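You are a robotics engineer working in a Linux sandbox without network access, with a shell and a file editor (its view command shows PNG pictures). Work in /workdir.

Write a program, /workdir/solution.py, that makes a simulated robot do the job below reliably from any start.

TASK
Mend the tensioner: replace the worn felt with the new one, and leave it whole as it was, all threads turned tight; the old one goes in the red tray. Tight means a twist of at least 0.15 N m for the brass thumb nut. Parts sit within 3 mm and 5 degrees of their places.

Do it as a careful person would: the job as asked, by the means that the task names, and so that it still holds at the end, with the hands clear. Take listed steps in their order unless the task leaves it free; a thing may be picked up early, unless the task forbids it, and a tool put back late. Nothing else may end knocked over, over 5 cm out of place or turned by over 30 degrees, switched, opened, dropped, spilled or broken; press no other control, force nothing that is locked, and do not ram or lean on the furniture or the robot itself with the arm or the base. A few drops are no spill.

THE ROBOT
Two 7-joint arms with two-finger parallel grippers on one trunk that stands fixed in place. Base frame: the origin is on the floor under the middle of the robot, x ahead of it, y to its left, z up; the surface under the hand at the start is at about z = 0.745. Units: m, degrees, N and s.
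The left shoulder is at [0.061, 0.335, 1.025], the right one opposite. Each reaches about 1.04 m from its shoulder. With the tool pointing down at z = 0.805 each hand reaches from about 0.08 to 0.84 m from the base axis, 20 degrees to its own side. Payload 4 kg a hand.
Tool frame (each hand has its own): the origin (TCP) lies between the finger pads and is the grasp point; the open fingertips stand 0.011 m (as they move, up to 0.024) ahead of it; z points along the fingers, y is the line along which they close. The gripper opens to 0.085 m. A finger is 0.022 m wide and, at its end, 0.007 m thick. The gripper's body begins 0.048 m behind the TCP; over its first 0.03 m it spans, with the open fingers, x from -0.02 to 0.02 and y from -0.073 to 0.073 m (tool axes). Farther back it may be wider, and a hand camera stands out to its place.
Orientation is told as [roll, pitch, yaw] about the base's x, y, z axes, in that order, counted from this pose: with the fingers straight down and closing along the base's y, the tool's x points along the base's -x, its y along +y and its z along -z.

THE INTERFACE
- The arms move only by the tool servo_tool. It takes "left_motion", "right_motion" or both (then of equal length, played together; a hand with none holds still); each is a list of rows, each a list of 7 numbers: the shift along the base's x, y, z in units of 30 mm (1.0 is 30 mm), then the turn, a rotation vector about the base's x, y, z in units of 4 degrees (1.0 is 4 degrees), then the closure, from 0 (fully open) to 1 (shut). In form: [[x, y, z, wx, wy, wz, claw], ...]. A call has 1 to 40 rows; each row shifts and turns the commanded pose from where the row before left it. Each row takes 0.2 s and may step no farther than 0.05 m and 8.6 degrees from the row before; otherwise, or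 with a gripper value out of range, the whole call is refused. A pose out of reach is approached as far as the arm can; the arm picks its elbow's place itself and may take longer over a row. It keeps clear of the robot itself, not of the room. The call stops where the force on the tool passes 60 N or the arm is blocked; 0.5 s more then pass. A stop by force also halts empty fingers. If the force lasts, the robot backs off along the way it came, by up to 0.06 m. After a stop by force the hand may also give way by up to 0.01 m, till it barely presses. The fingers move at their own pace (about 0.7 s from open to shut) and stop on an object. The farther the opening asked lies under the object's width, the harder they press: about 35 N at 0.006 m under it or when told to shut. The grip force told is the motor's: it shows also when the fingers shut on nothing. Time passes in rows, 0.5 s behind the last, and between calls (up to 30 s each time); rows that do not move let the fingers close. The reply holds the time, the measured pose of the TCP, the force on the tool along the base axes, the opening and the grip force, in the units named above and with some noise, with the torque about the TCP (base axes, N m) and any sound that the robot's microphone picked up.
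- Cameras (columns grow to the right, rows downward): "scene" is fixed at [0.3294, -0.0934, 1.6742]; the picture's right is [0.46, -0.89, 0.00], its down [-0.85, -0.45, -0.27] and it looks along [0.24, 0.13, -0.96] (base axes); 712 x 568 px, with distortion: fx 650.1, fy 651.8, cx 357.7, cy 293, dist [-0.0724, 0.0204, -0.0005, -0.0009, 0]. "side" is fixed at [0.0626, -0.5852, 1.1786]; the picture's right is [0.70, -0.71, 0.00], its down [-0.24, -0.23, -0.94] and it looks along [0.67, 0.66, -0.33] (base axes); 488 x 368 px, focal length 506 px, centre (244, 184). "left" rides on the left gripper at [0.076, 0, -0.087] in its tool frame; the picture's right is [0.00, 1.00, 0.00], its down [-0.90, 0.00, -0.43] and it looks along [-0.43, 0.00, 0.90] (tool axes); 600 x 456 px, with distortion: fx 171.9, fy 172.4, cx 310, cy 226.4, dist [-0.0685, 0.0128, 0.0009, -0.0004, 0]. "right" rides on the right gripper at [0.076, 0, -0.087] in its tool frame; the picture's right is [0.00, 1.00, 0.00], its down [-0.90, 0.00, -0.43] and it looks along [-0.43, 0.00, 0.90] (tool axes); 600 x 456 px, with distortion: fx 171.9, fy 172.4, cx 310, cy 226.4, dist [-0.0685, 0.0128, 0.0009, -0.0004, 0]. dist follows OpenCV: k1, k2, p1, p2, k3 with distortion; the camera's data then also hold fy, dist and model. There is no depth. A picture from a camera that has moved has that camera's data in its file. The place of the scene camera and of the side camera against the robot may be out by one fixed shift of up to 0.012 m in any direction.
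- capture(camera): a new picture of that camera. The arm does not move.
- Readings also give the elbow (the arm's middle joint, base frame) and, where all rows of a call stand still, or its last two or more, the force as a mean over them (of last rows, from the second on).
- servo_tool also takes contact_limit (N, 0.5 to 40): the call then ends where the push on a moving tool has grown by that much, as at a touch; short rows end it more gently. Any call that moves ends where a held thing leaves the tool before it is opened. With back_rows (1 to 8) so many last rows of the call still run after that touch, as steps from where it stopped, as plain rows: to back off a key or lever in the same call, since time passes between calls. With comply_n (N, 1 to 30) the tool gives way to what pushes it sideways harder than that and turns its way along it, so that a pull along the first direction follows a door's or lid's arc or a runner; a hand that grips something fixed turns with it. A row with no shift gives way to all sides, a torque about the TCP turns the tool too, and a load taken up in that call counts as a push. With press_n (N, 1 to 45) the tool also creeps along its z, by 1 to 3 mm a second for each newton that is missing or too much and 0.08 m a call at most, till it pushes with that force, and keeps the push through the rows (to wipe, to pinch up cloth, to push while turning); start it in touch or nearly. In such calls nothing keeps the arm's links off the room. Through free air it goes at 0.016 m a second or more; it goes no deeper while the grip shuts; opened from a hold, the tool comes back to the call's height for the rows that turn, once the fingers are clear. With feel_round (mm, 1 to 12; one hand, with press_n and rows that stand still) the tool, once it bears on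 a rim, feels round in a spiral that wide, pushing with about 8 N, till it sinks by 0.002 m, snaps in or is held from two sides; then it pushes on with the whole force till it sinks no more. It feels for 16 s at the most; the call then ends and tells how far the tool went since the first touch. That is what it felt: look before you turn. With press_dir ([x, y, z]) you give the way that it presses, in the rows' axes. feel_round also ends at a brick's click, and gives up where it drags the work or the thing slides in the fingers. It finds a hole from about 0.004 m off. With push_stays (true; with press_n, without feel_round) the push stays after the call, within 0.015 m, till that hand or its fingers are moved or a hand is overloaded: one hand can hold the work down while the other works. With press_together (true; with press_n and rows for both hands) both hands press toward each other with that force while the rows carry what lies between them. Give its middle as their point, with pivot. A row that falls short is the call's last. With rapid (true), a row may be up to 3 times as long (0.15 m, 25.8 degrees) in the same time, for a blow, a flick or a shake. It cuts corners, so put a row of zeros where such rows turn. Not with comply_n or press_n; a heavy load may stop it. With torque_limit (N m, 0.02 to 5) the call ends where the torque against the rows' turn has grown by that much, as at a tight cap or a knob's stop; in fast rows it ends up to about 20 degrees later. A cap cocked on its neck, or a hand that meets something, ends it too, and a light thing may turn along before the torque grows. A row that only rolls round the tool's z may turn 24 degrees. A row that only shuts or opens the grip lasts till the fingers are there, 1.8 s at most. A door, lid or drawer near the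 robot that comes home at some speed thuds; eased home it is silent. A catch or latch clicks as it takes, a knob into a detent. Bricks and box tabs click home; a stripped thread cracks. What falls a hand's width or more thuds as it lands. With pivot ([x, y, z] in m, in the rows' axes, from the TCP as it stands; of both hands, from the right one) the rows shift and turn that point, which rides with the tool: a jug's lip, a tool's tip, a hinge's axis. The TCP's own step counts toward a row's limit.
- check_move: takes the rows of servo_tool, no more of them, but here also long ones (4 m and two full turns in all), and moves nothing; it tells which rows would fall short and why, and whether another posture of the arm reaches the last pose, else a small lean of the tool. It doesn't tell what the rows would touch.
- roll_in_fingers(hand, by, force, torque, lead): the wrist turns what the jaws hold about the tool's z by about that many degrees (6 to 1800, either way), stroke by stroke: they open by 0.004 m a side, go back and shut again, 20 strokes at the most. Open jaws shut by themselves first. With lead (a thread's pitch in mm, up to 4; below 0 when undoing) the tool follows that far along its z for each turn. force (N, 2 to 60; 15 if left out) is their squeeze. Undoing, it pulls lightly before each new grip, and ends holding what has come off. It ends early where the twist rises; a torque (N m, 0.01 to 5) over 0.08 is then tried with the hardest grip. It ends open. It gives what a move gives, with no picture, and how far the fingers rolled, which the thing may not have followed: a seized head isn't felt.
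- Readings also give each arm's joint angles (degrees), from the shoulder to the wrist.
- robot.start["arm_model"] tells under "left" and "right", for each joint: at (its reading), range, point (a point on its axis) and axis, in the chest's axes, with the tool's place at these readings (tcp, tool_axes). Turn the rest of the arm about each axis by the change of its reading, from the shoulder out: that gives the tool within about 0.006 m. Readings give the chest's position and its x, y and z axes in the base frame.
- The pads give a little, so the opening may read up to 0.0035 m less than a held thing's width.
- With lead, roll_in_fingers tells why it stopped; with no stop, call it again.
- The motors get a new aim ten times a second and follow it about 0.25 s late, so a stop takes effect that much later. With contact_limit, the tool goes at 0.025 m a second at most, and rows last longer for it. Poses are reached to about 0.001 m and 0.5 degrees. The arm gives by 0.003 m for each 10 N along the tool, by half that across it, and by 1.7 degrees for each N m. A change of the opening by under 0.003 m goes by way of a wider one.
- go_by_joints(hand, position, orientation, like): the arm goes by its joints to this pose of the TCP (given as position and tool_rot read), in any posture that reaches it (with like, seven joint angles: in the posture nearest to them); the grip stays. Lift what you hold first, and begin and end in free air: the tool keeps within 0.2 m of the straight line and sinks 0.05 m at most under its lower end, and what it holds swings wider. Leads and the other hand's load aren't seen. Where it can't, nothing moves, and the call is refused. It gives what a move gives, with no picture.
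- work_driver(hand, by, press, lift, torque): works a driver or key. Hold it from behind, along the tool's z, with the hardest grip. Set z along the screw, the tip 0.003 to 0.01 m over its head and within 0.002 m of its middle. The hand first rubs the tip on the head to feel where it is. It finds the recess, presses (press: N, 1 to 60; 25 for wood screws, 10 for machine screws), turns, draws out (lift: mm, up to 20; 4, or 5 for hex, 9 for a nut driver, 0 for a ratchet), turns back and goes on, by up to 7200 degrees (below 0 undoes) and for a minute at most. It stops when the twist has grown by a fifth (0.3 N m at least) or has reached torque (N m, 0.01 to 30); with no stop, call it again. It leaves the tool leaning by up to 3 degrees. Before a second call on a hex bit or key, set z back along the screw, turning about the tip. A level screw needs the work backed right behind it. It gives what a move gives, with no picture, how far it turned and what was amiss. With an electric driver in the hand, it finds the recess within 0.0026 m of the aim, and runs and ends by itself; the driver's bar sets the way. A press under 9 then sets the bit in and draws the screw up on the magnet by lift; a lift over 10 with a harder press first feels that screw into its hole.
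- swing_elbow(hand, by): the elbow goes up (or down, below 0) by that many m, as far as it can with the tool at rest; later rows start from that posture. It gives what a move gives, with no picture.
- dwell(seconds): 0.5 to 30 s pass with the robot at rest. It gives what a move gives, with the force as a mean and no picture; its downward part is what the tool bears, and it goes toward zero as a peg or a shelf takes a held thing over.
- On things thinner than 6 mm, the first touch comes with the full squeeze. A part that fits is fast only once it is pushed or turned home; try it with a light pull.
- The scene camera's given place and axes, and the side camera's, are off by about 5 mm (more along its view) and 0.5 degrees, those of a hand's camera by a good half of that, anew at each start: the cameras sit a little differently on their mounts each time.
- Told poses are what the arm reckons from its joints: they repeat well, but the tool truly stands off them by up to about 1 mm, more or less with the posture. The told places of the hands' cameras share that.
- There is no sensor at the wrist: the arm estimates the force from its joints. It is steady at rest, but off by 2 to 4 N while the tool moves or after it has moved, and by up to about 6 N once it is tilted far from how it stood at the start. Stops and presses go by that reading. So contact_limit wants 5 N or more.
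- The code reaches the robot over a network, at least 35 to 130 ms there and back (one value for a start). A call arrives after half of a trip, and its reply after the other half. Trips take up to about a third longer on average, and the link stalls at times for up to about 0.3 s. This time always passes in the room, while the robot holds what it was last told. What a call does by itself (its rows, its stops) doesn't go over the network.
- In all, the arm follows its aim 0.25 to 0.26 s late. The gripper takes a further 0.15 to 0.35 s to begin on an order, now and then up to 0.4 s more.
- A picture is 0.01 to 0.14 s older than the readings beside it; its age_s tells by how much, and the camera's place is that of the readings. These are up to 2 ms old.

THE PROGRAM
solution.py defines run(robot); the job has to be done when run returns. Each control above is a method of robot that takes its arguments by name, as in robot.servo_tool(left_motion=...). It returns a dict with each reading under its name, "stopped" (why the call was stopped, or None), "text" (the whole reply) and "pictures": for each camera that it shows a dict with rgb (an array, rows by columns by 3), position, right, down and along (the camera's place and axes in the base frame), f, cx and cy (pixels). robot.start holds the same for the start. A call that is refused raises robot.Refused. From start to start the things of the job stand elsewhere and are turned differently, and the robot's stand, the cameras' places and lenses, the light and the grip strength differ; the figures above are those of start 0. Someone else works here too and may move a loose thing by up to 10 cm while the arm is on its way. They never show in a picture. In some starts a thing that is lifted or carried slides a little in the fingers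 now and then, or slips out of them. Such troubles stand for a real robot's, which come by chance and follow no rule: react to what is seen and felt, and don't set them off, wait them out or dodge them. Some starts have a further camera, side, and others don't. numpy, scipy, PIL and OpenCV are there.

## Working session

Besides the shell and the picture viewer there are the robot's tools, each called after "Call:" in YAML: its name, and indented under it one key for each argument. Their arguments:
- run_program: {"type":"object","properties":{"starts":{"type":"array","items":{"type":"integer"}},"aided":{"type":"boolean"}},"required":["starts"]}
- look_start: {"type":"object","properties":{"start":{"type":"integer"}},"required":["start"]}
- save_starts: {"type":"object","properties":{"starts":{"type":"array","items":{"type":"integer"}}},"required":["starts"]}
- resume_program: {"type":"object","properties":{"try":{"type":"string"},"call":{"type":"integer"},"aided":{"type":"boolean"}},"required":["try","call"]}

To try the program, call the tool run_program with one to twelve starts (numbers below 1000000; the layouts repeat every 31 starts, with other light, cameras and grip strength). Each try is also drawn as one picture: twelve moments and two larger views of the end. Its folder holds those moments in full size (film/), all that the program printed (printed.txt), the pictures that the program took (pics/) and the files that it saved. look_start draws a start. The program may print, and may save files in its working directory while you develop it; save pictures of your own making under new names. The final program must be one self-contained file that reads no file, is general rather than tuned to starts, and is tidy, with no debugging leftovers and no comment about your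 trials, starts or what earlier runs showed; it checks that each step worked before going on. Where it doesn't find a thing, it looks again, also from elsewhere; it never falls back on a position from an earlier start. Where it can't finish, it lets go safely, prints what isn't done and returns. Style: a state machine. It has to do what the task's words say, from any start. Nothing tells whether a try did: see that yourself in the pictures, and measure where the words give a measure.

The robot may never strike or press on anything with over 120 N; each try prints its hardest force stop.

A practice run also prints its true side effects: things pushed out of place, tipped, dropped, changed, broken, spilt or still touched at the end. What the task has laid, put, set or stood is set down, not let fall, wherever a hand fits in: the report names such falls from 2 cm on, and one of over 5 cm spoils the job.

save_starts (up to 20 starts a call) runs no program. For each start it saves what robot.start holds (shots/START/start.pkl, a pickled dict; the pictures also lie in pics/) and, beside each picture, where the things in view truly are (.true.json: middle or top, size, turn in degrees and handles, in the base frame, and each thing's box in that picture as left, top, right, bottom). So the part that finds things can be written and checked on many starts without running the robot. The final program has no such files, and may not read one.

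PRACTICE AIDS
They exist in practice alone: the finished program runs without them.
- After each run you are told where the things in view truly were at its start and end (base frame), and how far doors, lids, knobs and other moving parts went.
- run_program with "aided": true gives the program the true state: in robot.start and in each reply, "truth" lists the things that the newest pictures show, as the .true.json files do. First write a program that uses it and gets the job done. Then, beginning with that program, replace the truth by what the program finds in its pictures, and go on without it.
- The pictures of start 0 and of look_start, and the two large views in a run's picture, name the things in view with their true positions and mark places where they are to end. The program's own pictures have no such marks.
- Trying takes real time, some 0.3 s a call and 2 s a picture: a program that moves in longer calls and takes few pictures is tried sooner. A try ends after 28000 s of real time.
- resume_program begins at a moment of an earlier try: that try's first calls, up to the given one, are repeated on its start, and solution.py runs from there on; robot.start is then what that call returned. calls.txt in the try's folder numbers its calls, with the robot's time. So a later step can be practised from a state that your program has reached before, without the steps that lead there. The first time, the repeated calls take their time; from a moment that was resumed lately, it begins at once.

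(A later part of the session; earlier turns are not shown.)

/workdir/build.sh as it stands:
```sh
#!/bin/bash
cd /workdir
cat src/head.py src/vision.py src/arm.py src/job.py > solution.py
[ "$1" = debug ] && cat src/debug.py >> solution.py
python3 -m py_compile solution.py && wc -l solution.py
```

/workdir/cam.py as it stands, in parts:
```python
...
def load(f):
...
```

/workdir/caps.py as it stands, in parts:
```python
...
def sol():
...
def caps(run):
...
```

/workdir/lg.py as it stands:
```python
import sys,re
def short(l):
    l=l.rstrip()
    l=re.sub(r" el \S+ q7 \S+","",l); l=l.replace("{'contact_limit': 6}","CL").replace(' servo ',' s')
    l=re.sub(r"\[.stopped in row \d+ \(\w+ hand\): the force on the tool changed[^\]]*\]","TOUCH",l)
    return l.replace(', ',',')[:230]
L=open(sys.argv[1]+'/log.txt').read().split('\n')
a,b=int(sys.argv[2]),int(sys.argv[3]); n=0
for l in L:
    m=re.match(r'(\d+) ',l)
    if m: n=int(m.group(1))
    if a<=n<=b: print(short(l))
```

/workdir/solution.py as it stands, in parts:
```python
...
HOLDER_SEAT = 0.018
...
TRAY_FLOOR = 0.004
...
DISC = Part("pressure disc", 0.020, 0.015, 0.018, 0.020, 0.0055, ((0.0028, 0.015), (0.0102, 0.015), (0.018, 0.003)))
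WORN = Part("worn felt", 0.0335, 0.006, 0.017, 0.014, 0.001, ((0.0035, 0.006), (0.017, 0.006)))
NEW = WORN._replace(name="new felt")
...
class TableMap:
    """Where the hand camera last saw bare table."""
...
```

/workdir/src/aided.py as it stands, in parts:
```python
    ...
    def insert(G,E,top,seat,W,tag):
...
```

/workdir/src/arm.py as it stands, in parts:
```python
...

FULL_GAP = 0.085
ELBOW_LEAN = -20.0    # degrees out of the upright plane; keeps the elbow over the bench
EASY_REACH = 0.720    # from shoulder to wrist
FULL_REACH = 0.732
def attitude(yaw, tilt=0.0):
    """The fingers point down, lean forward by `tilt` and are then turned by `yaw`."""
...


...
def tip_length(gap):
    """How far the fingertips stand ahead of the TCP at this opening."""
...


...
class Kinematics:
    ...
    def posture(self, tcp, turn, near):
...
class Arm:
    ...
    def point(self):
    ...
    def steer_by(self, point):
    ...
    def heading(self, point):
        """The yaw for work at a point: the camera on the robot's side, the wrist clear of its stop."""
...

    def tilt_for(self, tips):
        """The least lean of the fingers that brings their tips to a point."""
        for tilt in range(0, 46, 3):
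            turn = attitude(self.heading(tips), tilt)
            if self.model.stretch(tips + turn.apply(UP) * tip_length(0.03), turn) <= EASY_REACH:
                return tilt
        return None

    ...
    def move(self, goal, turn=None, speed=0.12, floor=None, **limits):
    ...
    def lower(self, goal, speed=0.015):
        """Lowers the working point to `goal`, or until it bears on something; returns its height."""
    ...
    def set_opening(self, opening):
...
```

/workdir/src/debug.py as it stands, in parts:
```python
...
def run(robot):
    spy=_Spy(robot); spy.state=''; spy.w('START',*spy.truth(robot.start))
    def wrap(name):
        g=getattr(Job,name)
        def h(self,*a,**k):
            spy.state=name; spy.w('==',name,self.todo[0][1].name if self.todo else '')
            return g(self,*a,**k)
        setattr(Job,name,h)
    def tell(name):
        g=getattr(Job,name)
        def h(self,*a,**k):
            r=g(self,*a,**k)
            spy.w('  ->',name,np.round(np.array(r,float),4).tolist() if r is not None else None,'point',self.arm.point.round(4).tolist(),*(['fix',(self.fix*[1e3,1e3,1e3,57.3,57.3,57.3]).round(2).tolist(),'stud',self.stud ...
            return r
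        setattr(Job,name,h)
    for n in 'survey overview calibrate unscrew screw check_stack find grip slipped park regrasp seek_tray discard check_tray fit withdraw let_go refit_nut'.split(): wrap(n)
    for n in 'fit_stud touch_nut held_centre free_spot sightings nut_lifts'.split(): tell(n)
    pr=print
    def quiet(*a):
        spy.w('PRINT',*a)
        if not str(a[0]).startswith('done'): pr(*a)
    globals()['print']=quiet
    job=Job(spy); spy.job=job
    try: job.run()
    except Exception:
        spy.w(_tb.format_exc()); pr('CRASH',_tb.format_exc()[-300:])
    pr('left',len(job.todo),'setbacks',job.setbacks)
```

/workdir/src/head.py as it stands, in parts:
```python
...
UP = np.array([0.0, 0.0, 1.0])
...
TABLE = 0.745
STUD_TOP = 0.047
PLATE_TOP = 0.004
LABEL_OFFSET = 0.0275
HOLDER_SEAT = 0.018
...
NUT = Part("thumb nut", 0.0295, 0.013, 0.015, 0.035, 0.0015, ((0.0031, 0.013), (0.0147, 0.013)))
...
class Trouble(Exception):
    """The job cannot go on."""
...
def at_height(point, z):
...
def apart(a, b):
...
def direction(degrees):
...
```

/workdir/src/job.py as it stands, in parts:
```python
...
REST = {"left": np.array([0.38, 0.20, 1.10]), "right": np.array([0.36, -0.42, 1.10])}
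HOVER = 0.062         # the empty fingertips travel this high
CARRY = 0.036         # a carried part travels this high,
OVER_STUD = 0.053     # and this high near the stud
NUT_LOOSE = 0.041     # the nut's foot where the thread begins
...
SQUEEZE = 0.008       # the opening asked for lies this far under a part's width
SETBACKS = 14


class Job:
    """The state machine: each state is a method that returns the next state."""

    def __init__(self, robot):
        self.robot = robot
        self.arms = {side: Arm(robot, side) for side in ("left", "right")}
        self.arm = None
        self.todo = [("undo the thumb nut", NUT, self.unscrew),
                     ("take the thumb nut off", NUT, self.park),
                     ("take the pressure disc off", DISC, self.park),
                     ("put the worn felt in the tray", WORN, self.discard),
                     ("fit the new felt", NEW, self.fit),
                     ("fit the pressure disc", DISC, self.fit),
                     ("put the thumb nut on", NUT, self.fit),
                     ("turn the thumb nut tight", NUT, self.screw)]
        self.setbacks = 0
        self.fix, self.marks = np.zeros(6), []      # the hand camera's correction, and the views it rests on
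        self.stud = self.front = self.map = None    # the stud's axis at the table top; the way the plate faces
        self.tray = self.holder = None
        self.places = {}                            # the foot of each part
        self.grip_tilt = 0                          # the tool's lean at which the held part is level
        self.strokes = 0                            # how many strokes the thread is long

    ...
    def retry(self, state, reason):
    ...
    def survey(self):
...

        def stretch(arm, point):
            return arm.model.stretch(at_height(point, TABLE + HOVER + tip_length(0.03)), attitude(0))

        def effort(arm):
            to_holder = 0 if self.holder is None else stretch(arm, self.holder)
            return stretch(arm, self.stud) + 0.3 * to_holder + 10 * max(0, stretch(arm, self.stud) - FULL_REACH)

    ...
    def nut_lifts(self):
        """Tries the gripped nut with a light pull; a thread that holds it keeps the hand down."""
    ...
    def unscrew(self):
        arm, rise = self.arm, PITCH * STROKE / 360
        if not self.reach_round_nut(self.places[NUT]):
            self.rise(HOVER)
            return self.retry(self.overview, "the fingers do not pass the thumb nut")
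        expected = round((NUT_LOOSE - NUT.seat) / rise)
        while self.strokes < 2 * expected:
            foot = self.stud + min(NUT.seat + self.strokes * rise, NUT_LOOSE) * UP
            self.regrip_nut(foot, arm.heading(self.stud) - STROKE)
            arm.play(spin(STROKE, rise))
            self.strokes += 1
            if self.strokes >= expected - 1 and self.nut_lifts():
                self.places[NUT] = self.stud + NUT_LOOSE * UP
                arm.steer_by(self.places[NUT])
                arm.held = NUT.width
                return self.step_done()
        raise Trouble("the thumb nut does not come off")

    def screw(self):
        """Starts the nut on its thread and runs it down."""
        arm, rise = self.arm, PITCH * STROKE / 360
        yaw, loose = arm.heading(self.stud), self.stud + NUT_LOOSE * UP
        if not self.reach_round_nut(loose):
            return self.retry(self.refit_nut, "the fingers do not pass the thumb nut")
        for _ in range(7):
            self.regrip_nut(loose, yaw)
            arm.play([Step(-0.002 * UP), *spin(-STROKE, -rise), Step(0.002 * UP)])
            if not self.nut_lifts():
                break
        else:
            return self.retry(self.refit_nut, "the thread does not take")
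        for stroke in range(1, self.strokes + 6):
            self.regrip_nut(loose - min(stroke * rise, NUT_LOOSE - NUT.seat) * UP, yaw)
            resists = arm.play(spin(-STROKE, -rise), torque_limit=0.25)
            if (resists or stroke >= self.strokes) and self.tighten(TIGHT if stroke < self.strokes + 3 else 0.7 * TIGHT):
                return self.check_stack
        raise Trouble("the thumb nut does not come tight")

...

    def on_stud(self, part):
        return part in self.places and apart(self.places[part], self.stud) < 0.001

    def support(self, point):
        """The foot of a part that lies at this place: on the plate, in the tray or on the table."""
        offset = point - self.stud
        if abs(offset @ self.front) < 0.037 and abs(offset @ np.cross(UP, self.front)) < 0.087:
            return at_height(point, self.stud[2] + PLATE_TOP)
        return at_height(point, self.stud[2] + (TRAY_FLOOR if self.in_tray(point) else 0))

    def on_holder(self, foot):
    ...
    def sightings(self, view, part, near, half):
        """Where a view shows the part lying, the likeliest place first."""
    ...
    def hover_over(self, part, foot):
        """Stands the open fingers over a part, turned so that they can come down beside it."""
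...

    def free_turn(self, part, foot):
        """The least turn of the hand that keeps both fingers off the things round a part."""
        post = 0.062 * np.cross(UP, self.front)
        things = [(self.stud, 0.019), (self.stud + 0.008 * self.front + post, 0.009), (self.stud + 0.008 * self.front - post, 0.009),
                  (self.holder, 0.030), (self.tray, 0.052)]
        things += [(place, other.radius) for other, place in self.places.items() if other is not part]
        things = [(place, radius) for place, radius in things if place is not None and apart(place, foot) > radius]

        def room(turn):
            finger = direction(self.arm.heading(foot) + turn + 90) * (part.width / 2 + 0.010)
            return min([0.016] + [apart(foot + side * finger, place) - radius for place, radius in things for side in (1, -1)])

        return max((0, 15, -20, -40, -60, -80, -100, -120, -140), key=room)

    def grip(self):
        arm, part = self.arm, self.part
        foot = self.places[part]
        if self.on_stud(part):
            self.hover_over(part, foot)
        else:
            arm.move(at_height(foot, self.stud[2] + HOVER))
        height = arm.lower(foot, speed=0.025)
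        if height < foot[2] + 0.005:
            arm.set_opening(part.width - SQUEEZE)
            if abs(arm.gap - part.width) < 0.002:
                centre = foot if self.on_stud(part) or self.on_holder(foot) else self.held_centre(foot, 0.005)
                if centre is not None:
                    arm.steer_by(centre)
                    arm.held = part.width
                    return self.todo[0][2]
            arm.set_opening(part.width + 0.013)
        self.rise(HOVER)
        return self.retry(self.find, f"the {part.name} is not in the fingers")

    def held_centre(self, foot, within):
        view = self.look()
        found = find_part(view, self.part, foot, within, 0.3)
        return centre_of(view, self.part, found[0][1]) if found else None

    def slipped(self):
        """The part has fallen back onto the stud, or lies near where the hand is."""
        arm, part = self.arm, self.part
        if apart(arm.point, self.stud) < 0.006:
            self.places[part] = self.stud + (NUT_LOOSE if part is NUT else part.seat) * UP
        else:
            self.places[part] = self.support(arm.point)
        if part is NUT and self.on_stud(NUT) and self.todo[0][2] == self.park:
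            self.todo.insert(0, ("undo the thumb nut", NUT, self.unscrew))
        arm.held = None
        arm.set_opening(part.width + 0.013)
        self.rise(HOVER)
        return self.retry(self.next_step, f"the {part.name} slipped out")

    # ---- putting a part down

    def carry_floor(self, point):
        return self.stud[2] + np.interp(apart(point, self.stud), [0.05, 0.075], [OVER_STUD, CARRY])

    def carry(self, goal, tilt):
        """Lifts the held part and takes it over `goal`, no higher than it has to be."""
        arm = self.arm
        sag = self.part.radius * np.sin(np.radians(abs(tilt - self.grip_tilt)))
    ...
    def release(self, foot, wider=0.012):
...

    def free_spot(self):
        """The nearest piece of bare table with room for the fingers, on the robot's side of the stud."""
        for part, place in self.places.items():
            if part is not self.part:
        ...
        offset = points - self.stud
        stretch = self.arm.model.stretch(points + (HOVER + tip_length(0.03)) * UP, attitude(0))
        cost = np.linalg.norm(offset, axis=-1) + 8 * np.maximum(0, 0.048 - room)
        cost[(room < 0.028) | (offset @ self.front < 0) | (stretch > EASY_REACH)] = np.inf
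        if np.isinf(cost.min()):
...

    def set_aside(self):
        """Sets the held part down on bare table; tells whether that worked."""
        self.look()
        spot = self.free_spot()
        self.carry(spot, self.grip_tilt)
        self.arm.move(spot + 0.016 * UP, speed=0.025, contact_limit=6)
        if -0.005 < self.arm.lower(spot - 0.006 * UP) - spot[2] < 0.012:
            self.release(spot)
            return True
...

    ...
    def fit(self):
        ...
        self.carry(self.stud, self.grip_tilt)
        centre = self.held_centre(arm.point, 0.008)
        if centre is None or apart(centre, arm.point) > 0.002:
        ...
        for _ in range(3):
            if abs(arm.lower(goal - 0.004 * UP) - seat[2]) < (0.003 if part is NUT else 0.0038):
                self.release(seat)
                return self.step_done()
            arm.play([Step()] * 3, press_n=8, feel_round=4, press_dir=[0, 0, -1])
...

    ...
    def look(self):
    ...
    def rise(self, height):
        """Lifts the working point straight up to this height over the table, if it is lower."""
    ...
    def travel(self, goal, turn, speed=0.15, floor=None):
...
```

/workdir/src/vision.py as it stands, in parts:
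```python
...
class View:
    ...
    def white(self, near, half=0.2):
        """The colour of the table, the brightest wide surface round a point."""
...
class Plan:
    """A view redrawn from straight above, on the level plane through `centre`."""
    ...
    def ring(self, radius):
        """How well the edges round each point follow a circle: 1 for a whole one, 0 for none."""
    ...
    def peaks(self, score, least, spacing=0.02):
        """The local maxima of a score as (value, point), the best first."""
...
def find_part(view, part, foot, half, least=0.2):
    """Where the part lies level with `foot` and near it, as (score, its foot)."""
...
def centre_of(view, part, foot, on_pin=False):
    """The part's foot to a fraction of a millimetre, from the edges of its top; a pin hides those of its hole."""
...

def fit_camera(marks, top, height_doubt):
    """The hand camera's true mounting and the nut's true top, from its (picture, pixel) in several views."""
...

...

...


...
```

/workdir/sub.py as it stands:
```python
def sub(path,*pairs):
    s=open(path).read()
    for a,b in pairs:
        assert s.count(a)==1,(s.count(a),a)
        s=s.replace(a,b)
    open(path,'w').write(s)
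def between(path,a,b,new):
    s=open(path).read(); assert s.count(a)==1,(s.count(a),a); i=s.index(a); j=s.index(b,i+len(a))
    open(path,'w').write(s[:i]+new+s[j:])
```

View /workdir/v/a.png

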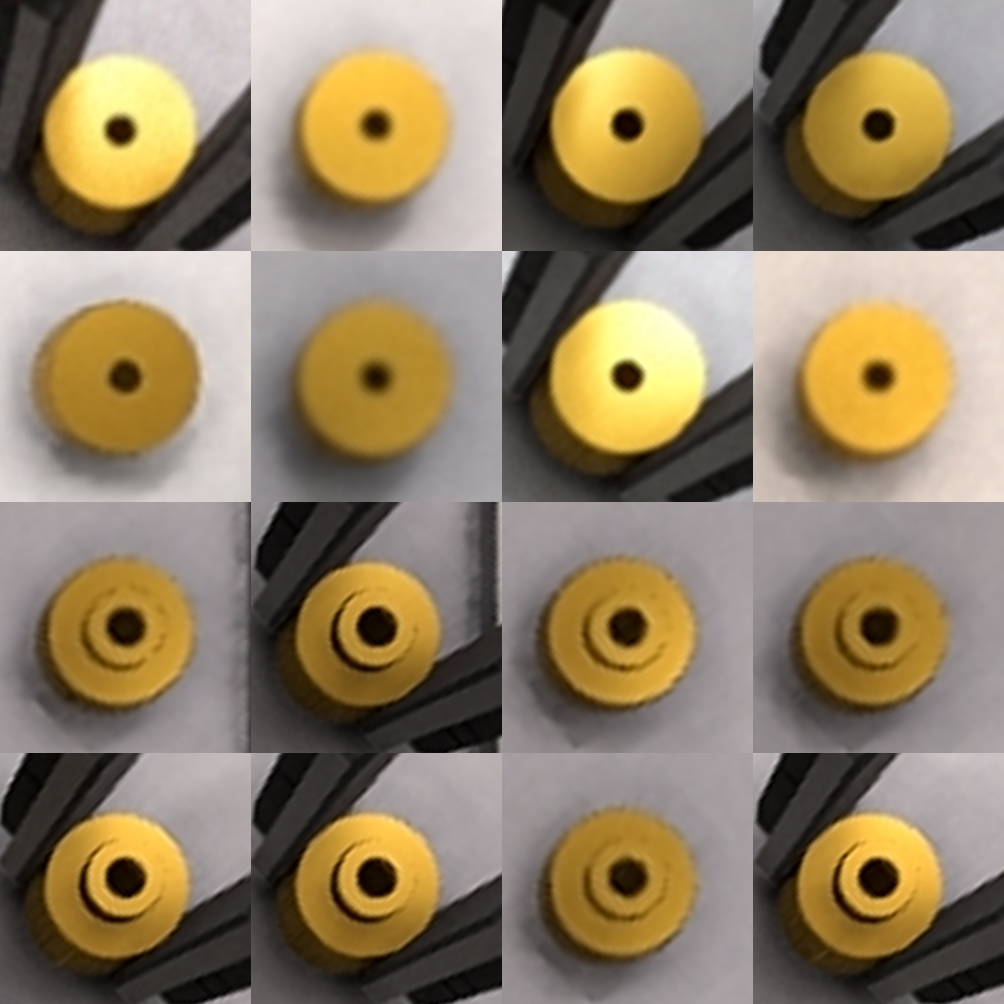

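```bash
cd /workdir; cp -r src src_016; python3 - <<'E'
from sub import *
sub('src/head.py',("PLATE_TOP = 0.004\n","PLATE_SIZE = (0.170, 0.070)\nPLATE_TOP = 0.004\n"))
J='src/job.py'
sub(J,
("""        self.grip_tilt = 0 ""","""        self.snags = []                             # where the fingers have met something unknown
        self.grip_tilt = 0 """),
("""        offset = point - self.stud
        if abs(offset @ self.front) < 0.037 and abs(offset @ np.cross(UP, self.front)) < 0.087:
            return""","""        if self.off_plate(point) < 0.002:
            return"""),
("""    def support(self, point):""","""    def off_plate(self, point):
        \"\"\"How far a point lies outside the plate's outline; below zero inside it.\"\"\"
        offset = point - self.stud
        return max(abs(offset @ np.cross(UP, self.front)) - PLATE_SIZE[0] / 2, abs(offset @ self.front) - PLATE_SIZE[1] / 2)

    def support(self, point):"""),
("self.stud + (NUT_LOOSE if part is NUT else part.seat) * UP\n        goal = seat","self.seat(part)\n        goal = seat"),
("""    def on_stud(self, part):""","""    def seat(self, part):
        \"\"\"The foot of a part that rests loosely on the stud.\"\"\"
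        return self.stud + (NUT_LOOSE if part is NUT else part.seat) * UP

    def on_stud(self, part):"""),
("if -0.005 < self.arm.lower(spot - 0.006 * UP) - spot[2] < 0.012:","if abs(self.arm.lower(spot - 0.012 * UP) - spot[2]) < 0.011:"),
("""            if abs(arm.lower(goal - 0.004 * UP) - seat[2]) < (0.003 if part is NUT else 0.0038):
                self.release(seat)
""","""            over_seat = arm.lower(goal - 0.008 * UP) - seat[2]
            if over_seat < -0.007:
                break
            if over_seat < (0.003 if part is NUT else 0.0038):
                self.release(seat)
"""),
("""                self.places[NUT] = self.stud + NUT_LOOSE * UP
""","""                self.places[NUT] = self.seat(NUT)
"""),
("arm.heading(self.stud), self.stud + NUT_LOOSE * UP","arm.heading(self.stud), self.seat(NUT)"),
)
between(J,"    def free_turn(self, part, foot):","    # ---- putting a part down",'''    def free_turn(self, part, foot):
        """The least turn of the hand that keeps both fingers off the things round a part."""
        post = 0.062 * np.cross(UP, self.front)
        things = [(self.stud, 0.019), (self.stud + 0.008 * self.front + post, 0.009), (self.stud + 0.008 * self.front - post, 0.009),
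                  (self.holder, 0.030), (self.tray, 0.052)]
        things += [(place, other.radius) for other, place in self.places.items() if other is not part]
        things += [(snag, 0.012) for snag in self.snags]
        things = [(place, radius) for place, radius in things if place is not None and apart(place, foot) > radius]

        def room(turn):
            edges = finger_edges(part, foot, self.arm.heading(foot) + turn)
            gaps = [apart(edge, place) - radius for edge in edges for place, radius in things]
            if self.off_plate(foot) > 0:
                gaps += map(self.off_plate, edges)
            return min(gaps + [0.008])

        return max((0, 15, *range(-15, -151, -15)), key=room)

    def grip(self):
        arm, part = self.arm, self.part
        foot = self.places[part]
        if self.on_stud(part):
            self.hover_over(part, foot)
        else:
            arm.move(at_height(foot, self.stud[2] + HOVER))
        short = arm.lower(foot, speed=0.025) - foot[2]
        if short < part.height / 2 + 0.002:
            arm.set_opening(part.width - SQUEEZE)
            if abs(arm.gap - part.width) < 0.002:
                return self.take_hold
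            arm.set_opening(part.width + 0.013)
        if short > 0.002:
            self.snags += finger_edges(part, foot, arm.yaw)[1::3]
        self.rise(HOVER)
        return self.retry(self.find, f"the {part.name} is not in the fingers")

    def take_hold(self):
        """Checks how the part sits in the fingers, and from then on steers by its foot."""
        arm, (_, part, goal) = self.arm, self.todo[0]
        foot, self.snags = self.places[part], []
        arm.steer_by(foot)
        if part is NUT and self.on_stud(NUT) and not self.nut_lifts():
            self.todo.insert(0, ("undo the thumb nut", NUT, self.unscrew))
            return self.next_step
        arm.held = part.width
        if self.on_stud(part) or self.on_holder(foot):
            return goal
        view = self.look()
        centre = self.held_centre(view, 0.008)
        if centre is None:
            self.release(foot)
            return self.retry(self.find, f"it is not the {part.name} that is in the fingers")
        arm.steer_by(centre)
        if part is NUT and shows_boss(view, centre):
            return self.retry(self.turn_nut_over, "the thumb nut lies upside down")
        may_lean = self.off_plate(centre) < part.radius + 0.003
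        return self.regrasp if may_lean and goal == self.fit else goal

    def held_centre(self, view, within):
        found = find_part(view, self.part, self.arm.point, within, 0.3)
        return centre_of(view, self.part, found[0][1]) if found else None

    def slipped(self):
        """The part lies somewhere along its way; if it is not to be seen there, it may have fallen onto the stud."""
        arm, part = self.arm, self.part
        passed_stud = self.on_stud(part) or apart(arm.point, self.stud) < 0.006
        guess = self.seat(part) if passed_stud else self.support(arm.point)
        arm.held = None
        arm.set_opening(part.width + 0.013)
        self.rise(HOVER)
        self.places[part] = (self.sightings(self.look(), part, arm.point, 0.2) + [guess])[0]
        return self.retry(self.next_step, f"the {part.name} slipped out")

    def turn_nut_over(self):
        raise Trouble("upside down")

''')
sub(J,("centre = self.held_centre(arm.point, 0.008)","centre = self.held_centre(self.look(), 0.008)"),
("class Job:",'''def finger_edges(part, foot, yaw):
    """Where the two open fingertips come down beside a part: one edge, the middle and the other edge of each."""
    return [foot + side * (part.width / 2 + 0.010) * direction(yaw + 90) + edge * direction(yaw)
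            for side in (1, -1) for edge in (-0.011, 0, 0.011)]


class Job:'''))
sub('src/vision.py',("def fit_camera(",'''def shows_boss(view, foot):
    """Whether the nut lies upside down, so that the boss on its underside is to be seen."""
    plan = Plan(view, foot + NUT.height * UP, 0.012, 0.0005, view.white(at_height(foot, TABLE)))
    return any(apart(point, foot) < 0.0015 for _, point in plan.peaks(plan.ring(0.007), 0.48, 0.001))


def fit_camera('''))
sub('src/debug.py',("find grip slipped","find grip take_hold turn_nut_over slipped"))
E
cat src/t_screw.py; python3 - <<'E'
import pickle
s=pickle.load(open('/workdir/shots/18/start.pkl','rb'))
print(s['arm_model']['left']['range'])
import sys; sys.path.insert(0,'/workdir')
from caps import *
S=sol(); k=S.Kinematics(s['arm_model']['left'],np.array(s['chest position'])); print(k.hand_length,k.shoulder)
E
sed -n 95,120p runs/016_start18/calls.txt | cut -c1-150
```

```text
def run(robot):
    a=Arm.__new__(Arm); a.robot=robot; a.side='left'; a.reply=robot.start; a.opening=0.022; a.sync()
    o=np.zeros(3); O,C=0.039,0.024
    def tr():
        r=robot.capture(camera='left')
        print('CAP',[(t['name'][:9],t['centre'],t['tilt'],t['yaw']) for t in r.get('truth',[]) if t['name'] in('brass thumb nut',)])
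    def pull():
        z=a.position[2]
        a.play([(0.004*UP,o,C)]+[(o,o,C)]*2); print('rise',round(1000*(a.position[2]-z),2))
        a.play([(-0.004*UP,o,C)]+[(o,o,C)]*1)
    a.play([(-UP*0.001/15,-24*UP,C)]*5, press_n=5, press_dir=[0,0,-1]); tr()
    pull(); tr()
    for k in range(20):
        a.play([(o,o,O)]+[(o,24*UP,O)]*5+[(o,o,C)])
        s=a.play([(-UP*0.001/15,-24*UP,C)]*5, torque_limit=0.3)
        if k<3: pull()
        if k%4==0 or s or k>14: tr()
        if s: break
    a.play([(o,o,O)])
    d=((-41-a.read('tool_rot')[2]+180)%360)-180
    a.play([(o,d/6*UP,O)]*6)
    for k in range(2):
        a.reply=robot.roll_in_fingers(hand='left',by=100,force=20,torque=0.3,lead=1); a.sync(); a.log('roll'); print(a.reply['text'][-600:]); tr()
[[-175.0, 175.0], [-126.0, 126.0], [-175.0, 175.0], [2.0, 145.0], [-175.0, 175.0], [-117.0, 117.0], [-175.0, 175.0]]
0.3095010800000001 [0.063  0.3344 1.0247]
95 171.2 s servo_tool
96 172.6 s servo_tool
97 172.6 s capture
98 172.7 s capture
99 174.7 s servo_tool
100 176.2 s servo_tool
101 177.8 s servo_tool
102 180.1 s servo_tool
103 181.2 s servo_tool
104 182.3 s servo_tool
105 183.9 s servo_tool
106 185.4 s servo_tool
107 188.0 s servo_tool
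108 189.3 s servo_tool
109 189.4 s capture
110 191.1 s servo_tool
111 192.9 s servo_tool
112 194.6 s servo_tool
113 197.0 s servo_tool
114 198.2 s servo_tool
115 199.4 s servo_tool
116 200.9 s servo_tool
117 202.3 s servo_tool
118 205.0 s servo_tool
119 206.2 s servo_tool
120 207.9 s servo_tool
```

```bash
cd /workdir; python3 - <<'E'
import pickle,numpy as np
s=pickle.load(open('/workdir/shots/18/start.pkl','rb'))
from caps import *
S=sol()
for side,spots in (('left',[(0.633,0.16),(0.55,0.0),(0.53,0.28),(0.62,-0.03)]),('right',[(0.62,-0.19),(0.55,-0.3)])):
    k=S.Kinematics(s['arm_model'][side],np.array(s['chest position']))
    for sp in spots:
        p=np.array([*sp,0.75]); o=p-k.shoulder; rad=np.degrees(np.arctan2(o[1],o[0]))
        q0=k.posture(p+0.024*S.UP,S.attitude(rad-25),np.array(s[side+'_joint angles']))
        print(side,sp,q0.round())
        for dy in (-90,):
            q=k.posture(p+0.024*S.UP,S.attitude(rad+dy),q0)
            for t in (35,0,-35,-55):
                T=S.attitude(rad+dy,t); tcp=p+T.apply(S.UP)*0.024
                q1=k.posture(tcp,T,q); print('   ',dy,t,q1.round(),round(float(k.stretch(tcp,T)),3))
E
grep -h "q7" runs/016_start18/log.txt | awk '{for(i=1;i<=NF;i++) if($i=="el") print $(i+1), $(i+3)}' | sed -n '5,12p;80,100p' | tr '\n' ';'
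```

```text
left (0.633, 0.16) [  29.   56.   25.   72.  -25.   57. -138.]
    -90 35 [  9.  65.  23.  64. -55.  79. -45.] 0.626
    -90 0 [ 29.  56.  25.  72. -25.  57. -73.] 0.599
    -90 -35 [  45.   65.   24.   65.   14.   63. -113.] 0.626
    -90 -55 [  49.   76.   22.   53.   29.   78. -125.] 0.661
left (0.55, 0.0) [  47.   55.   26.   74.  -25.   56. -137.]
    -90 35 [ 27.  64.  24.  66. -55.  78. -44.] 0.621
    -90 0 [ 47.  55.  26.  74. -25.  56. -72.] 0.594
    -90 -35 [  63.   64.   24.   67.   14.   62. -113.] 0.621
    -90 -55 [  67.   75.   22.   56.   29.   77. -126.] 0.656
left (0.53, 0.28) [  25.   45.   30.  102.  -32.   42. -127.]
    -90 35 [ -0.  54.  26.  94. -57.  70. -26.] 0.508
    -90 0 [ 25.  45.  30. 102. -32.  42. -62.] 0.474
    -90 -35 [  44.   54.   26.   95.   16.   48. -121.] 0.508
    -90 -55 [  49.   66.   23.   85.   29.   64. -138.] 0.55
left (0.62, -0.03) [  41.   65.   24.   51.  -23.   68. -143.]
    -90 35 [ 23.  74.  23.  40. -55.  86. -58.] 0.693
    -90 0 [ 41.  65.  24.  51. -23.  68. -78.] 0.668
    -90 -35 [  55.   74.   23.   41.   13.   76. -108.] 0.693
    -90 -55 [  59.   87.   23.   22.   28.   93. -114.] 0.724
right (0.62, -0.19) [  2.  55. -23.  76.  24.  54. 139.]
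    -90 35 [ 22.  63. -21.  69.  54.  75.  43.] 0.608
    -90 0 [  2.  55. -23.  76.  24.  54.  74.] 0.58
    -90 -35 [-14.  64. -21.  68. -16.  62. 116.] 0.608
    -90 -55 [-19.  75. -19.  57. -31.  78. 129.] 0.644
right (0.55, -0.3) [-13.  48. -26.  96.  29.  43. 132.]
    -90 35 [ 11.  56. -23.  89.  56.  69.  30.] 0.526
    -90 0 [-13.  48. -26.  96.  29.  43.  67.] 0.493
    -90 -35 [-31.  57. -23.  89. -18.  51. 123.] 0.526
    -90 -55 [-36.  68. -20.  79. -30.  68. 138.] 0.567
0.2 -145.4;0.27 -98.9;0.32 -50.5;0.32 -50.5;0.33 -51.3;0.32 -51.5;0.33 -51.7;0.33 -51.3;0.16 -135.8;0.16 -135.8;0.16 -136.5;0.16 -136.5;0.16 -138.3;0.16 -138.3;0.16 -136.9;0.16 -136.9;0.16 -137.9;0.19 -134.6;0.18 -134.1;0.18 -133.6;0.18 -133.6;0.18 -133.6;0.19 -135.4;0.18 -143.4;0.18 -142.6;0.18 -142.6;0.18 -143.3;0.16 -136.4;0.15 -136.0;
```

```bash
cd /workdir; python3 - <<'E'
from sub import *
J='src/job.py'
between(J,"    def turn_nut_over(self):","    # ---- putting a part down",'''    def turn_nut_over(self):
        """Gives the nut two quarter turns about the line between the fingers; in between it stands on its rim."""
        arm = self.arm
        if not self.set_aside(min(arm.stretch(self.stud), EASY_REACH) - 0.08):
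            return self.retry(self.turn_nut_over, "the thumb nut finds no footing")
        foot = self.places[NUT]
        yaw = arm.heading(foot) - 65.0
        self.travel(foot + HOVER * UP, attitude(yaw))
        for before, after, across in QUARTER_TURNS:
            arm.lead = np.array([across, 0.0, 0.003 - tip_length(NUT.width)])
            self.travel(foot + 0.035 * UP, attitude(yaw, -55))
            arm.lower(foot + before * UP, speed=0.02)
            if not self.close_on(NUT):
                break
            arm.held = NUT.width
            self.travel(foot + 0.025 * UP, attitude(yaw, -55), 0.04)
            self.travel(foot + 0.025 * UP, attitude(yaw, 35))
            arm.lower(foot + (after - 0.001) * UP, speed=0.01)
            arm.held = None
            arm.set_opening(NUT.width + 0.013)
            arm.move(foot + 0.035 * UP, speed=0.04)
        return self.next_step

''')
sub(J,
("""        if short < part.height / 2 + 0.002:
            arm.set_opening(part.width - SQUEEZE)
            if abs(arm.gap - part.width) < 0.002:
                return self.take_hold
            arm.set_opening(part.width + 0.013)
""","""        if short < part.height / 2 + 0.002 and self.close_on(part):
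            return self.take_hold
"""),
("""    def take_hold(self):""","""    def close_on(self, part):
        \"\"\"Shuts the fingers; they open again unless they stop at the part's width.\"\"\"
        self.arm.set_opening(part.width - SQUEEZE)
        if abs(self.arm.gap - part.width) < 0.002:
            return True
        self.arm.set_opening(part.width + 0.013)
        return False

    def take_hold(self):"""),
("SETBACKS = 14\n","""SETBACKS = 14
# For each quarter turn of the nut: the height of its middle before and after, and its place across the fingertips.
QUARTER_TURNS = ((0.005, 0.015, 0.008), (0.015, 0.008, -0.004))
"""),
("""        def stretch(arm, point):
            return arm.model.stretch(at_height(point, TABLE + HOVER + tip_length(0.03)), attitude(0))

""",""),
("""            to_holder = 0 if self.holder is None else stretch(arm, self.holder)
            return stretch(arm, self.stud) + 0.3 * to_holder + 10 * max(0, stretch(arm, self.stud) - FULL_REACH)""",
"""            to_holder = 0 if self.holder is None else arm.stretch(self.holder)
            return arm.stretch(self.stud) + 0.3 * to_holder + 10 * max(0, arm.stretch(self.stud) - FULL_REACH)"""),
("def free_spot(self):","def free_spot(self, reach):"),
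("""        stretch = self.arm.model.stretch(points + (HOVER + tip_length(0.03)) * UP, attitude(0))
""",""),
("(stretch > EASY_REACH)] = np.inf","(self.arm.stretch(points) > reach)] = np.inf"),
("def set_aside(self):","def set_aside(self, reach=EASY_REACH):"),
("self.free_spot()","self.free_spot(reach)"),
("HOVER = 0.062         # the empty fingertips travel this high\n",""),
)
sub('src/arm.py',("FULL_GAP = 0.085\n","FULL_GAP = 0.085\nHOVER = 0.062         # the empty fingertips travel this high\n"),
("    def tilt_for(self, tips):",'''    def stretch(self, points):
        """From the shoulder to the wrist, when the upright hand hovers over a point."""
        return self.model.stretch(points * [1, 1, 0] + (TABLE + HOVER + tip_length(0.03)) * UP, attitude(0))

    def tilt_for(self, tips):'''))
E
./build.sh debug
```

```text
1222 solution.py
```

Call:
run_program:
  starts: [18,7,20]
  aided: true

```text
start 18: the program ran to its end; ended at 436 s after 238 calls; force stops 0; side effects: none; picture: runs/017_start18/film.png
truly, at the start (base frame, m): new felt middle [0.61, 0.426, 0.766], turned -90.0 degrees; sprung pressure disc middle [0.72, 0.16, 0.772], turned -90.0 degrees; brass thumb nut middle [0.72, 0.16, 0.786], turned -90.0 degrees; worn felt middle [0.72, 0.16, 0.762], turned -90.0 degrees; scrap dish top [0.67, -0.07, 0.749], turned -90.0 degrees; felt holder middle [0.61, 0.426, 0.759], turned -90.0 degrees; coil turns tester middle [0.665, -0.293, 0.802], turned 0.0 degrees; red tray middle [0.67, -0.07, 0.755], turned -90.0 degrees
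truly, at the end (base frame, m): new felt middle [0.72, 0.16, 0.762], turned -114.0 degrees; sprung pressure disc middle [0.72, 0.16, 0.772], turned -87.0 degrees; brass thumb nut middle [0.72, 0.16, 0.786], turned -112.0 degrees; worn felt middle [0.668, -0.067, 0.752], turned -101.0 degrees; scrap dish top [0.67, -0.07, 0.749], turned -90.0 degrees; red tray middle [0.67, -0.07, 0.755], turned -90.0 degrees; tensioner leaflet middle [0.925, 0.137, 0.878], turned -76.0 degrees; felt holder middle [0.61, 0.426, 0.759], turned -90.0 degrees; tester power slider middle [0.615, -0.37, 0.783], slid to 0.0 (shut 0.0, open 0.018)
truly, parts that move: tester power slider slides from 0 (shut) to 18 (open) mm: 0 at the start, 0 to 0 on the way, 0 at the end; blue test button slides from 0 (shut) to 3 (open) mm: -0 at the start, -0 to -0 on the way, -0 at the end
the worn felt slipped out; trying again
left 0 setbacks 1

start 7: the program ran to its end; ended at 450 s after 246 calls; force stops 0; side effects: none; picture: runs/017_start7/film.png
truly, at the start (base frame, m): new felt middle [0.582, 0.29, 0.766], turned -66.0 degrees; sprung pressure disc middle [0.62, 0.06, 0.772], turned -90.0 degrees; brass thumb nut middle [0.62, 0.06, 0.786], turned -90.0 degrees; worn felt middle [0.62, 0.06, 0.762], turned -90.0 degrees; scrap dish top [0.57, -0.17, 0.749], turned -90.0 degrees; felt holder middle [0.582, 0.29, 0.759], turned -66.0 degrees; coil turns tester middle [0.565, -0.393, 0.802], turned 0.0 degrees; red tray middle [0.57, -0.17, 0.755], turned -90.0 degrees; tester power slider middle [0.515, -0.47, 0.783], slid to 0.0 (shut 0.0, open 0.018); blue test button middle [0.589, -0.47, 0.776], slid to -0.0 (shut 0.0, open 0.003)
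truly, at the end (base frame, m): new felt middle [0.62, 0.059, 0.762], turned -87.0 degrees; sprung pressure disc middle [0.62, 0.06, 0.772], turned -96.0 degrees; brass thumb nut middle [0.62, 0.06, 0.786], turned -4.0 degrees; worn felt middle [0.572, -0.17, 0.752], turned -109.0 degrees; scrap dish top [0.571, -0.17, 0.749], turned -90.0 degrees; red tray middle [0.571, -0.17, 0.755], turned -90.0 degrees; felt holder middle [0.582, 0.29, 0.759], turned -66.0 degrees; tester power slider middle [0.515, -0.47, 0.783], slid to 0.0 (shut 0.0, open 0.018); coil turns tester middle [0.565, -0.393, 0.802], turned 0.0 degrees; tensioner leaflet middle [0.885, 0.114, 0.878], turned -90.0 degrees; blue test button middle [0.589, -0.47, 0.776], slid to -0.0 (shut 0.0, open 0.003)
truly, parts that move: tester power slider slides from 0 (shut) to 18 (open) mm: 0 at the start, 0 to 0 on the way, 0 at the end; blue test button slides from 0 (shut) to 3 (open) mm: -0 at the start, -0 to -0 on the way, -0 at the end
the pressure disc has shifted in the fingers; trying again
left 0 setbacks 1

start 20: the program ran to its end; ended at 479 s after 238 calls; force stops 0; side effects: none; picture: runs/017_start20/film.png
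truly, at the start (base frame, m): new felt middle [0.589, 0.308, 0.766], turned -59.0 degrees; sprung pressure disc middle [0.67, 0.11, 0.772], turned -90.0 degrees; brass thumb nut middle [0.67, 0.11, 0.786], turned -90.0 degrees; worn felt middle [0.67, 0.11, 0.762], turned -90.0 degrees; scrap dish top [0.62, -0.12, 0.749], turned -90.0 degrees; felt holder middle [0.589, 0.308, 0.759], turned -59.0 degrees; red tray middle [0.62, -0.12, 0.755], turned -90.0 degrees; coil turns tester middle [0.615, -0.343, 0.802], turned 0.0 degrees
truly, at the end (base frame, m): new felt middle [0.67, 0.11, 0.762], turned -77.0 degrees; sprung pressure disc middle [0.67, 0.11, 0.772], turned -90.0 degrees; brass thumb nut middle [0.67, 0.11, 0.786], turned -116.0 degrees; worn felt middle [0.62, -0.118, 0.752], turned -64.0 degrees; scrap dish top [0.621, -0.121, 0.749], turned -90.0 degrees; felt holder middle [0.589, 0.308, 0.759], turned -59.0 degrees; tensioner leaflet middle [0.855, 0.12, 0.878], turned -104.0 degrees; red tray middle [0.621, -0.121, 0.755], turned -90.0 degrees; tester power slider middle [0.565, -0.42, 0.783], slid to 0.0 (shut 0.0, open 0.018); coil turns tester middle [0.615, -0.343, 0.802], turned 0.0 degrees; blue test button middle [0.639, -0.42, 0.776], slid to -0.0 (shut 0.0, open 0.003)
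truly, parts that move: tester power slider slides from 0 (shut) to 18 (open) mm: 0 at the start, 0 to 0 on the way, 0 at the end; blue test button slides from 0 (shut) to 3 (open) mm: -0 at the start, -0 to -0 on the way, -0 at the end
the worn felt slipped out; trying again
left 0 setbacks 1
```

```bash
cd /workdir; wc -l solution.py; python3 slides.py runs/017_* | cut -c1-200; sed -n 80,92p runs/016_start18/calls.txt; grep -n "fit_stud" runs/016_start18/log.txt | tail -1; python3 - <<'E'
from caps import *
c=[a for a in caps('runs/016_start18') if a['state']=='park'][0]
print(c['fix'].tolist(),c['stud'].tolist(),c['front'].tolist())
E
```

```text
1222 solution.py
017_start18 108 discard worn JUMP worn [0.72  0.16  0.802] -> [0.689 0.039 0.748] t 0 SLIP tcp [0.6683, -0.0391, 0.8064]
017_start20 108 discard worn JUMP worn [0.67  0.11  0.803] -> [0.661 0.073 0.753] t 0 SLIP tcp [0.6403, -0.0116, 0.8141]
017_start7 141 fit disc SLIDE [ 0.1  0.1 -4.1] tilt 0 tcp [0.6181, 0.0605, 0.8284]
80 153.8 s servo_tool
81 155.3 s servo_tool
82 157.5 s servo_tool
83 158.5 s servo_tool
84 159.2 s servo_tool
85 159.2 s capture
86 160.4 s servo_tool
87 162.4 s servo_tool
88 163.5 s servo_tool
89 164.7 s servo_tool
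90 165.7 s servo_tool
91 165.8 s capture
92 166.8 s servo_tool
36:  -> fit_stud 0.3194 point [0.7205, 0.1604, 0.7797] fix [-2.67, 0.0, 2.51, 0.27, -0.32, -0.22] stud [0.7208, 0.1598, 0.7451]
[-0.002670686936572208, 1.9181002593578745e-06, 0.002513776824698784, 0.0046677273756096605, -0.005580536907929689, -0.0038729830080659294] [0.7208239321378566, 0.15984946293595745, 0.7450571428571429] [-0.9993908270190958, 0.03489949670250114, 0.0]
```

```bash
cd /workdir; cat > resume.py <<'E'
"""resume.py RUN todo_skip state 'extra code'  -> solution.py that restores the job's state (practice only)"""
import sys,pickle,subprocess,re
from caps import *
run,skip,state=sys.argv[1],int(sys.argv[2]),sys.argv[3]; extra=sys.argv[4] if len(sys.argv)>4 else ''
subprocess.run(['./build.sh','debug'])
C=caps(run); c=[a for a in C if a['state']=='park'][0]; n=int(run.split('start')[1])
try: s=pickle.load(open(f'shots/{n}/start.pkl','rb'))
except FileNotFoundError: s=pickle.load(open('shots/0/start.pkl','rb'))
T={}
for a in C[:6]: T={**a['T'],**T}
am={k:{a:np.array(b).tolist() for a,b in v.items()} if isinstance(v,dict) else v for k,v in s['arm_model'].items()}
open('solution.py','a').write(f'''
_run=run
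def run(robot):
    robot.start.setdefault('arm_model',{am!r})
    def survey(self):
        self.arm=self.arms[{c['cam']!r}]; self.fix=np.array({c['fix'].tolist()}); self.stud=np.array({c['stud'].tolist()}); self.front=np.array({c['front'].tolist()})
        self.map=TableMap(self.stud); self.strokes=18
        self.tray=at_height({T['red tray']['centre']},TABLE+TRAY_FLOOR); self.holder=at_height({T['felt holder']['centre']},TABLE+HOLDER_SEAT)
        self.places={{p:self.seat(p) for p in (NUT,DISC,WORN)}}; self.places[NEW]=self.holder
        del self.todo[:{skip}]
        arm=self.arm; arm.opening=arm.gap; arm.lead=-(tip_length(0.03)+0.0015)*UP
        {extra}
        return self.{state}
    Job.survey=survey
    _run(robot)
''')
E
python3 resume.py runs/016_start18 1 slipped 'del self.todo[1:]; self.rise(HOVER); self.lookout(arm.point); self.look()'
```

```text
1222 solution.py
```

Call:
resume_program:
  try: "016_start18"
  call: 87
  aided: true

```text
start 18: the program ran to its end; ended at 244 s after 52 calls; force stops 0; side effects: none; picture: runs/018_start18/film.png
truly, at the start (base frame, m): new felt middle [0.61, 0.426, 0.766], turned -90.0 degrees; sprung pressure disc middle [0.72, 0.16, 0.772], turned -90.0 degrees; brass thumb nut middle [0.72, 0.16, 0.786], turned -90.0 degrees; worn felt middle [0.72, 0.16, 0.762], turned -90.0 degrees; scrap dish top [0.67, -0.07, 0.749], turned -90.0 degrees; felt holder middle [0.61, 0.426, 0.759], turned -90.0 degrees; coil turns tester middle [0.665, -0.293, 0.802], turned 0.0 degrees; red tray middle [0.67, -0.07, 0.755], turned -90.0 degrees
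truly, at the end (base frame, m): new felt middle [0.61, 0.426, 0.766], turned -90.0 degrees; sprung pressure disc middle [0.72, 0.16, 0.772], turned -90.0 degrees; brass thumb nut middle [0.72, 0.298, 0.751], turned 79.0 degrees; worn felt middle [0.72, 0.16, 0.762], turned -90.0 degrees; scrap dish top [0.67, -0.07, 0.749], turned -90.0 degrees; felt holder middle [0.61, 0.426, 0.759], turned -90.0 degrees; tensioner leaflet middle [0.925, 0.137, 0.878], turned -76.0 degrees; tester power slider middle [0.615, -0.37, 0.783], slid to 0.0 (shut 0.0, open 0.018); red tray middle [0.67, -0.07, 0.755], turned -90.0 degrees
truly, parts that move: tester power slider slides from 0 (shut) to 18 (open) mm: 0 at the start, 0 to 0 on the way, 0 at the end
the thumb nut slipped out; trying again
the thumb nut lies upside down; trying again
left 0 setbacks 2
```

```bash
cd /workdir; python3 lg.py runs/018_start18 8 52 | cut -c1-200
```

```text
8 169.3 s2  p [0.6558,0.1584,0.8328] r [0.2,0.3,-26.5] F [-1.4,1.5,-0.4] g 0.0424 0.2
9 172.6 s14 CL p [0.6553,0.1586,0.7698] r [0.2,0.3,-26.5] F [0.9,2.9,0.3] g 0.0424 0.0
10 173.8 s1  p [0.6553,0.1587,0.7699] r [0.1,0.3,-26.5] F [0.3,1.5,-0.1] g 0.03 23.0  nut [0.655,0.159,0.752] t180 y-83
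== take_hold thumb nut
11 CAP left
  -> held_centre [0.6553,0.1589,0.7451] point [0.6553,0.1587,0.7451]
PRINT the thumb nut lies upside down; trying again
== turn_nut_over thumb nut
12 CAP left
  -> free_spot [0.6338,0.2288,0.7451] point [0.6553,0.1589,0.7451]
13 175.9 s7  p [0.6551,0.1585,0.8127] r [0.2,0.3,-26.5] F [-0.6,1.3,-0.9] g 0.03 22.8  nut [0.654,0.159,0.794] t180 y-83
14 177.4 s5  p [0.6338,0.2286,0.8048] r [0.0,0.2,-35.4] F [-1.5,-1.4,-1.6] g 0.03 22.4  nut [0.633,0.229,0.786] t180 y-92
15 178.9 s5 CL p [0.6338,0.2282,0.7852] r [0.0,0.2,-35.4] F [-1.2,1.4,-0.4] g 0.03 22.5  nut [0.633,0.228,0.767] t180 y-92
16 181.2 s11 CL p [0.6344,0.2281,0.7697] r [0.0,0.2,-35.4] F [-2.5,0.2,-0.9] g 0.03 23.1 TOUCH nut [0.633,0.228,0.751] t180 y-92
17 182.3 s5 CL p [0.6342,0.2282,0.7697] r [0.0,0.2,-35.4] F [-1.1,0.6,0.9] g 0.03 22.7 TOUCH nut [0.633,0.228,0.752] t180 y-92
18 183.5 s1  p [0.6343,0.2281,0.7697] r [0.0,0.2,-35.4] F [-0.7,-0.6,0.0] g 0.0412 0.0  nut [0.633,0.228,0.751] t180 y-92
19 185.0 s5  p [0.6337,0.2281,0.8329] r [0.1,0.2,-35.4] F [-1.1,2.5,-1.9] g 0.0412 0.2
20 187.8 s11  p [0.6342,0.2291,0.832] r [-0.1,0.0,-100.5] F [-0.9,2.5,0.3] g 0.0412 0.1
21 190.1 s9  p [0.6316,0.2174,0.7987] r [0.0,54.9,-100.6] F [-2.6,-0.8,-2.7] g 0.0412 0.1
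22 192.4 s9 CL p [0.6317,0.216,0.768] r [0.0,54.8,-100.6] F [0.3,-0.5,0.4] g 0.0412 0.1
23 193.6 s1  p [0.6318,0.2159,0.768] r [0.0,54.8,-100.6] F [0.6,-0.6,-0.1] g 0.0296 20.7  nut [0.633,0.228,0.752] t180 y-92
24 194.9 s4  p [0.6314,0.2166,0.7883] r [0.0,54.8,-100.6] F [0.0,-0.1,-1.0] g 0.0296 20.2  nut [0.633,0.229,0.772] t180 y-92
25 198.5 s14  p [0.6371,0.2464,0.7829] r [-0.1,-35.3,-100.6] F [-1.2,0.7,-1.8] g 0.0296 20.9  nut [0.634,0.23,0.77] t90 y-9
26 200.4 s7 CL p [0.6374,0.2473,0.7724] r [-0.1,-35.3,-100.6] F [-1.3,1.7,1.9] g 0.0296 20.3  nut [0.634,0.231,0.76] t90 y-10
27 201.6 s1  p [0.6374,0.2471,0.7711] r [-0.1,-35.3,-100.6] F [-2.6,0.2,-1.7] g 0.0428 0.1  nut [0.632,0.231,0.76] t90 y-9
28 202.9 s4  p [0.6371,0.2474,0.7921] r [-0.1,-35.3,-100.6] F [-2.2,-0.4,-1.0] g 0.0428 0.0
29 206.3 s14  p [0.6306,0.2101,0.7881] r [0.0,54.9,-100.5] F [-2.1,-1.0,-0.9] g 0.0428 0.1
30 208.0 s6 CL p [0.6302,0.2098,0.7684] r [0.1,54.8,-100.5] F [-1.0,0.1,0.1] g 0.0428 0.1
31 209.9 s1  p [0.6302,0.2097,0.7684] r [0.1,54.8,-100.5] F [0.4,0.4,0.0] g 0.0296 23.1  nut [0.634,0.231,0.76] t90 y-11
32 211.0 s3  p [0.6302,0.21,0.7792] r [0.1,54.8,-100.5] F [-1.5,1.7,-2.9] g 0.0296 22.6  nut [0.634,0.231,0.771] t90 y-10
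33 214.3 s14  p [0.6361,0.2381,0.79] r [0.0,-35.3,-100.6] F [-2.4,1.7,-0.2] g 0.0296 22.7  nut [0.634,0.229,0.768] t0 y74
34 217.1 s11 CL p [0.6362,0.2375,0.7732] r [0.0,-35.3,-100.6] F [-1.3,1.0,3.4] g 0.0296 22.8  nut [0.634,0.229,0.752] t0 y74
35 218.2 s1  p [0.6361,0.2376,0.7716] r [0.0,-35.3,-100.6] F [-1.2,0.7,0.3] g 0.0432 0.1  nut [0.634,0.229,0.751] t0 y74
36 219.8 s5  p [0.6355,0.2373,0.7988] r [0.0,-35.3,-100.6] F [-3.2,2.6,0.0] g 0.0432 0.0
== find thumb nut
37 220.9 s3  p [0.6351,0.2373,0.826] r [0.0,-35.3,-100.6] F [-2.3,0.6,-1.4] g 0.0432 0.1
38 223.9 s12  p [0.6339,0.2286,0.8321] r [0.0,0.0,-35.8] F [-3.9,1.4,-1.4] g 0.0432 0.0
39 CAP left
  -> sightings [[0.6348,0.2298,0.7451]] point [0.6339,0.2286,0.8068]
== grip thumb nut
40 225.1 s2  p [0.6356,0.2289,0.8323] r [0.0,-0.1,-35.3] F [-1.8,1.4,0.3] g 0.0432 0.0
41 228.4 s14 CL p [0.6355,0.2287,0.77] r [0.0,-0.1,-35.3] F [-0.7,0.7,0.1] g 0.0432 0.1
42 229.6 s1  p [0.6355,0.2286,0.7701] r [0.0,-0.1,-35.3] F [-0.7,0.3,-0.1] g 0.0292 21.2  nut [0.634,0.229,0.752] t1 y74
== take_hold thumb nut
43 CAP left
  -> held_centre [0.6358,0.2293,0.7451] point [0.6356,0.229,0.7451]
== park thumb nut
44 CAP left
  -> free_spot [0.7208,0.2978,0.7451] point [0.6358,0.2293,0.7451]
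45 231.5 s6  p [0.6353,0.2285,0.8063] r [0.0,-0.1,-35.3] F [-1.2,1.4,-1.1] g 0.0292 20.0  nut [0.634,0.229,0.788] t1 y74
46 233.6 s7  p [0.7206,0.2974,0.8056] r [0.1,-0.1,-28.1] F [-1.8,-0.4,-1.0] g 0.0292 20.8  nut [0.719,0.298,0.787] t0 y81
47 235.2 s5 CL p [0.7208,0.297,0.7864] r [0.1,-0.1,-28.1] F [-2.0,0.5,-1.0] g 0.0292 20.1  nut [0.719,0.297,0.768] t0 y81
48 237.5 s11 CL p [0.7209,0.297,0.7699] r [0.1,-0.1,-28.1] F [-2.8,2.4,0.3] g 0.0292 20.0 TOUCH nut [0.72,0.297,0.752] t0 y81
49 238.7 s5 CL p [0.7213,0.2971,0.7695] r [0.1,-0.1,-28.1] F [-0.9,0.6,1.1] g 0.0292 19.3 TOUCH nut [0.72,0.297,0.752] t0 y79
50 239.8 s1  p [0.7209,0.2972,0.7694] r [0.1,-0.1,-28.1] F [-2.8,2.2,-0.5] g 0.0416 0.0  nut [0.72,0.298,0.751] t0 y79
51 241.4 s5  p [0.7199,0.2975,0.8322] r [0.1,-0.1,-28.1] F [-1.3,2.2,0.1] g 0.0416 0.2
PRINT done: take the thumb nut off
== withdraw
52 243.5 s8  p [0.6204,0.3004,0.9404] r [0.2,-0.1,-28.1] F [-2.5,1.0,-0.8] g 0.0416 0.0
```

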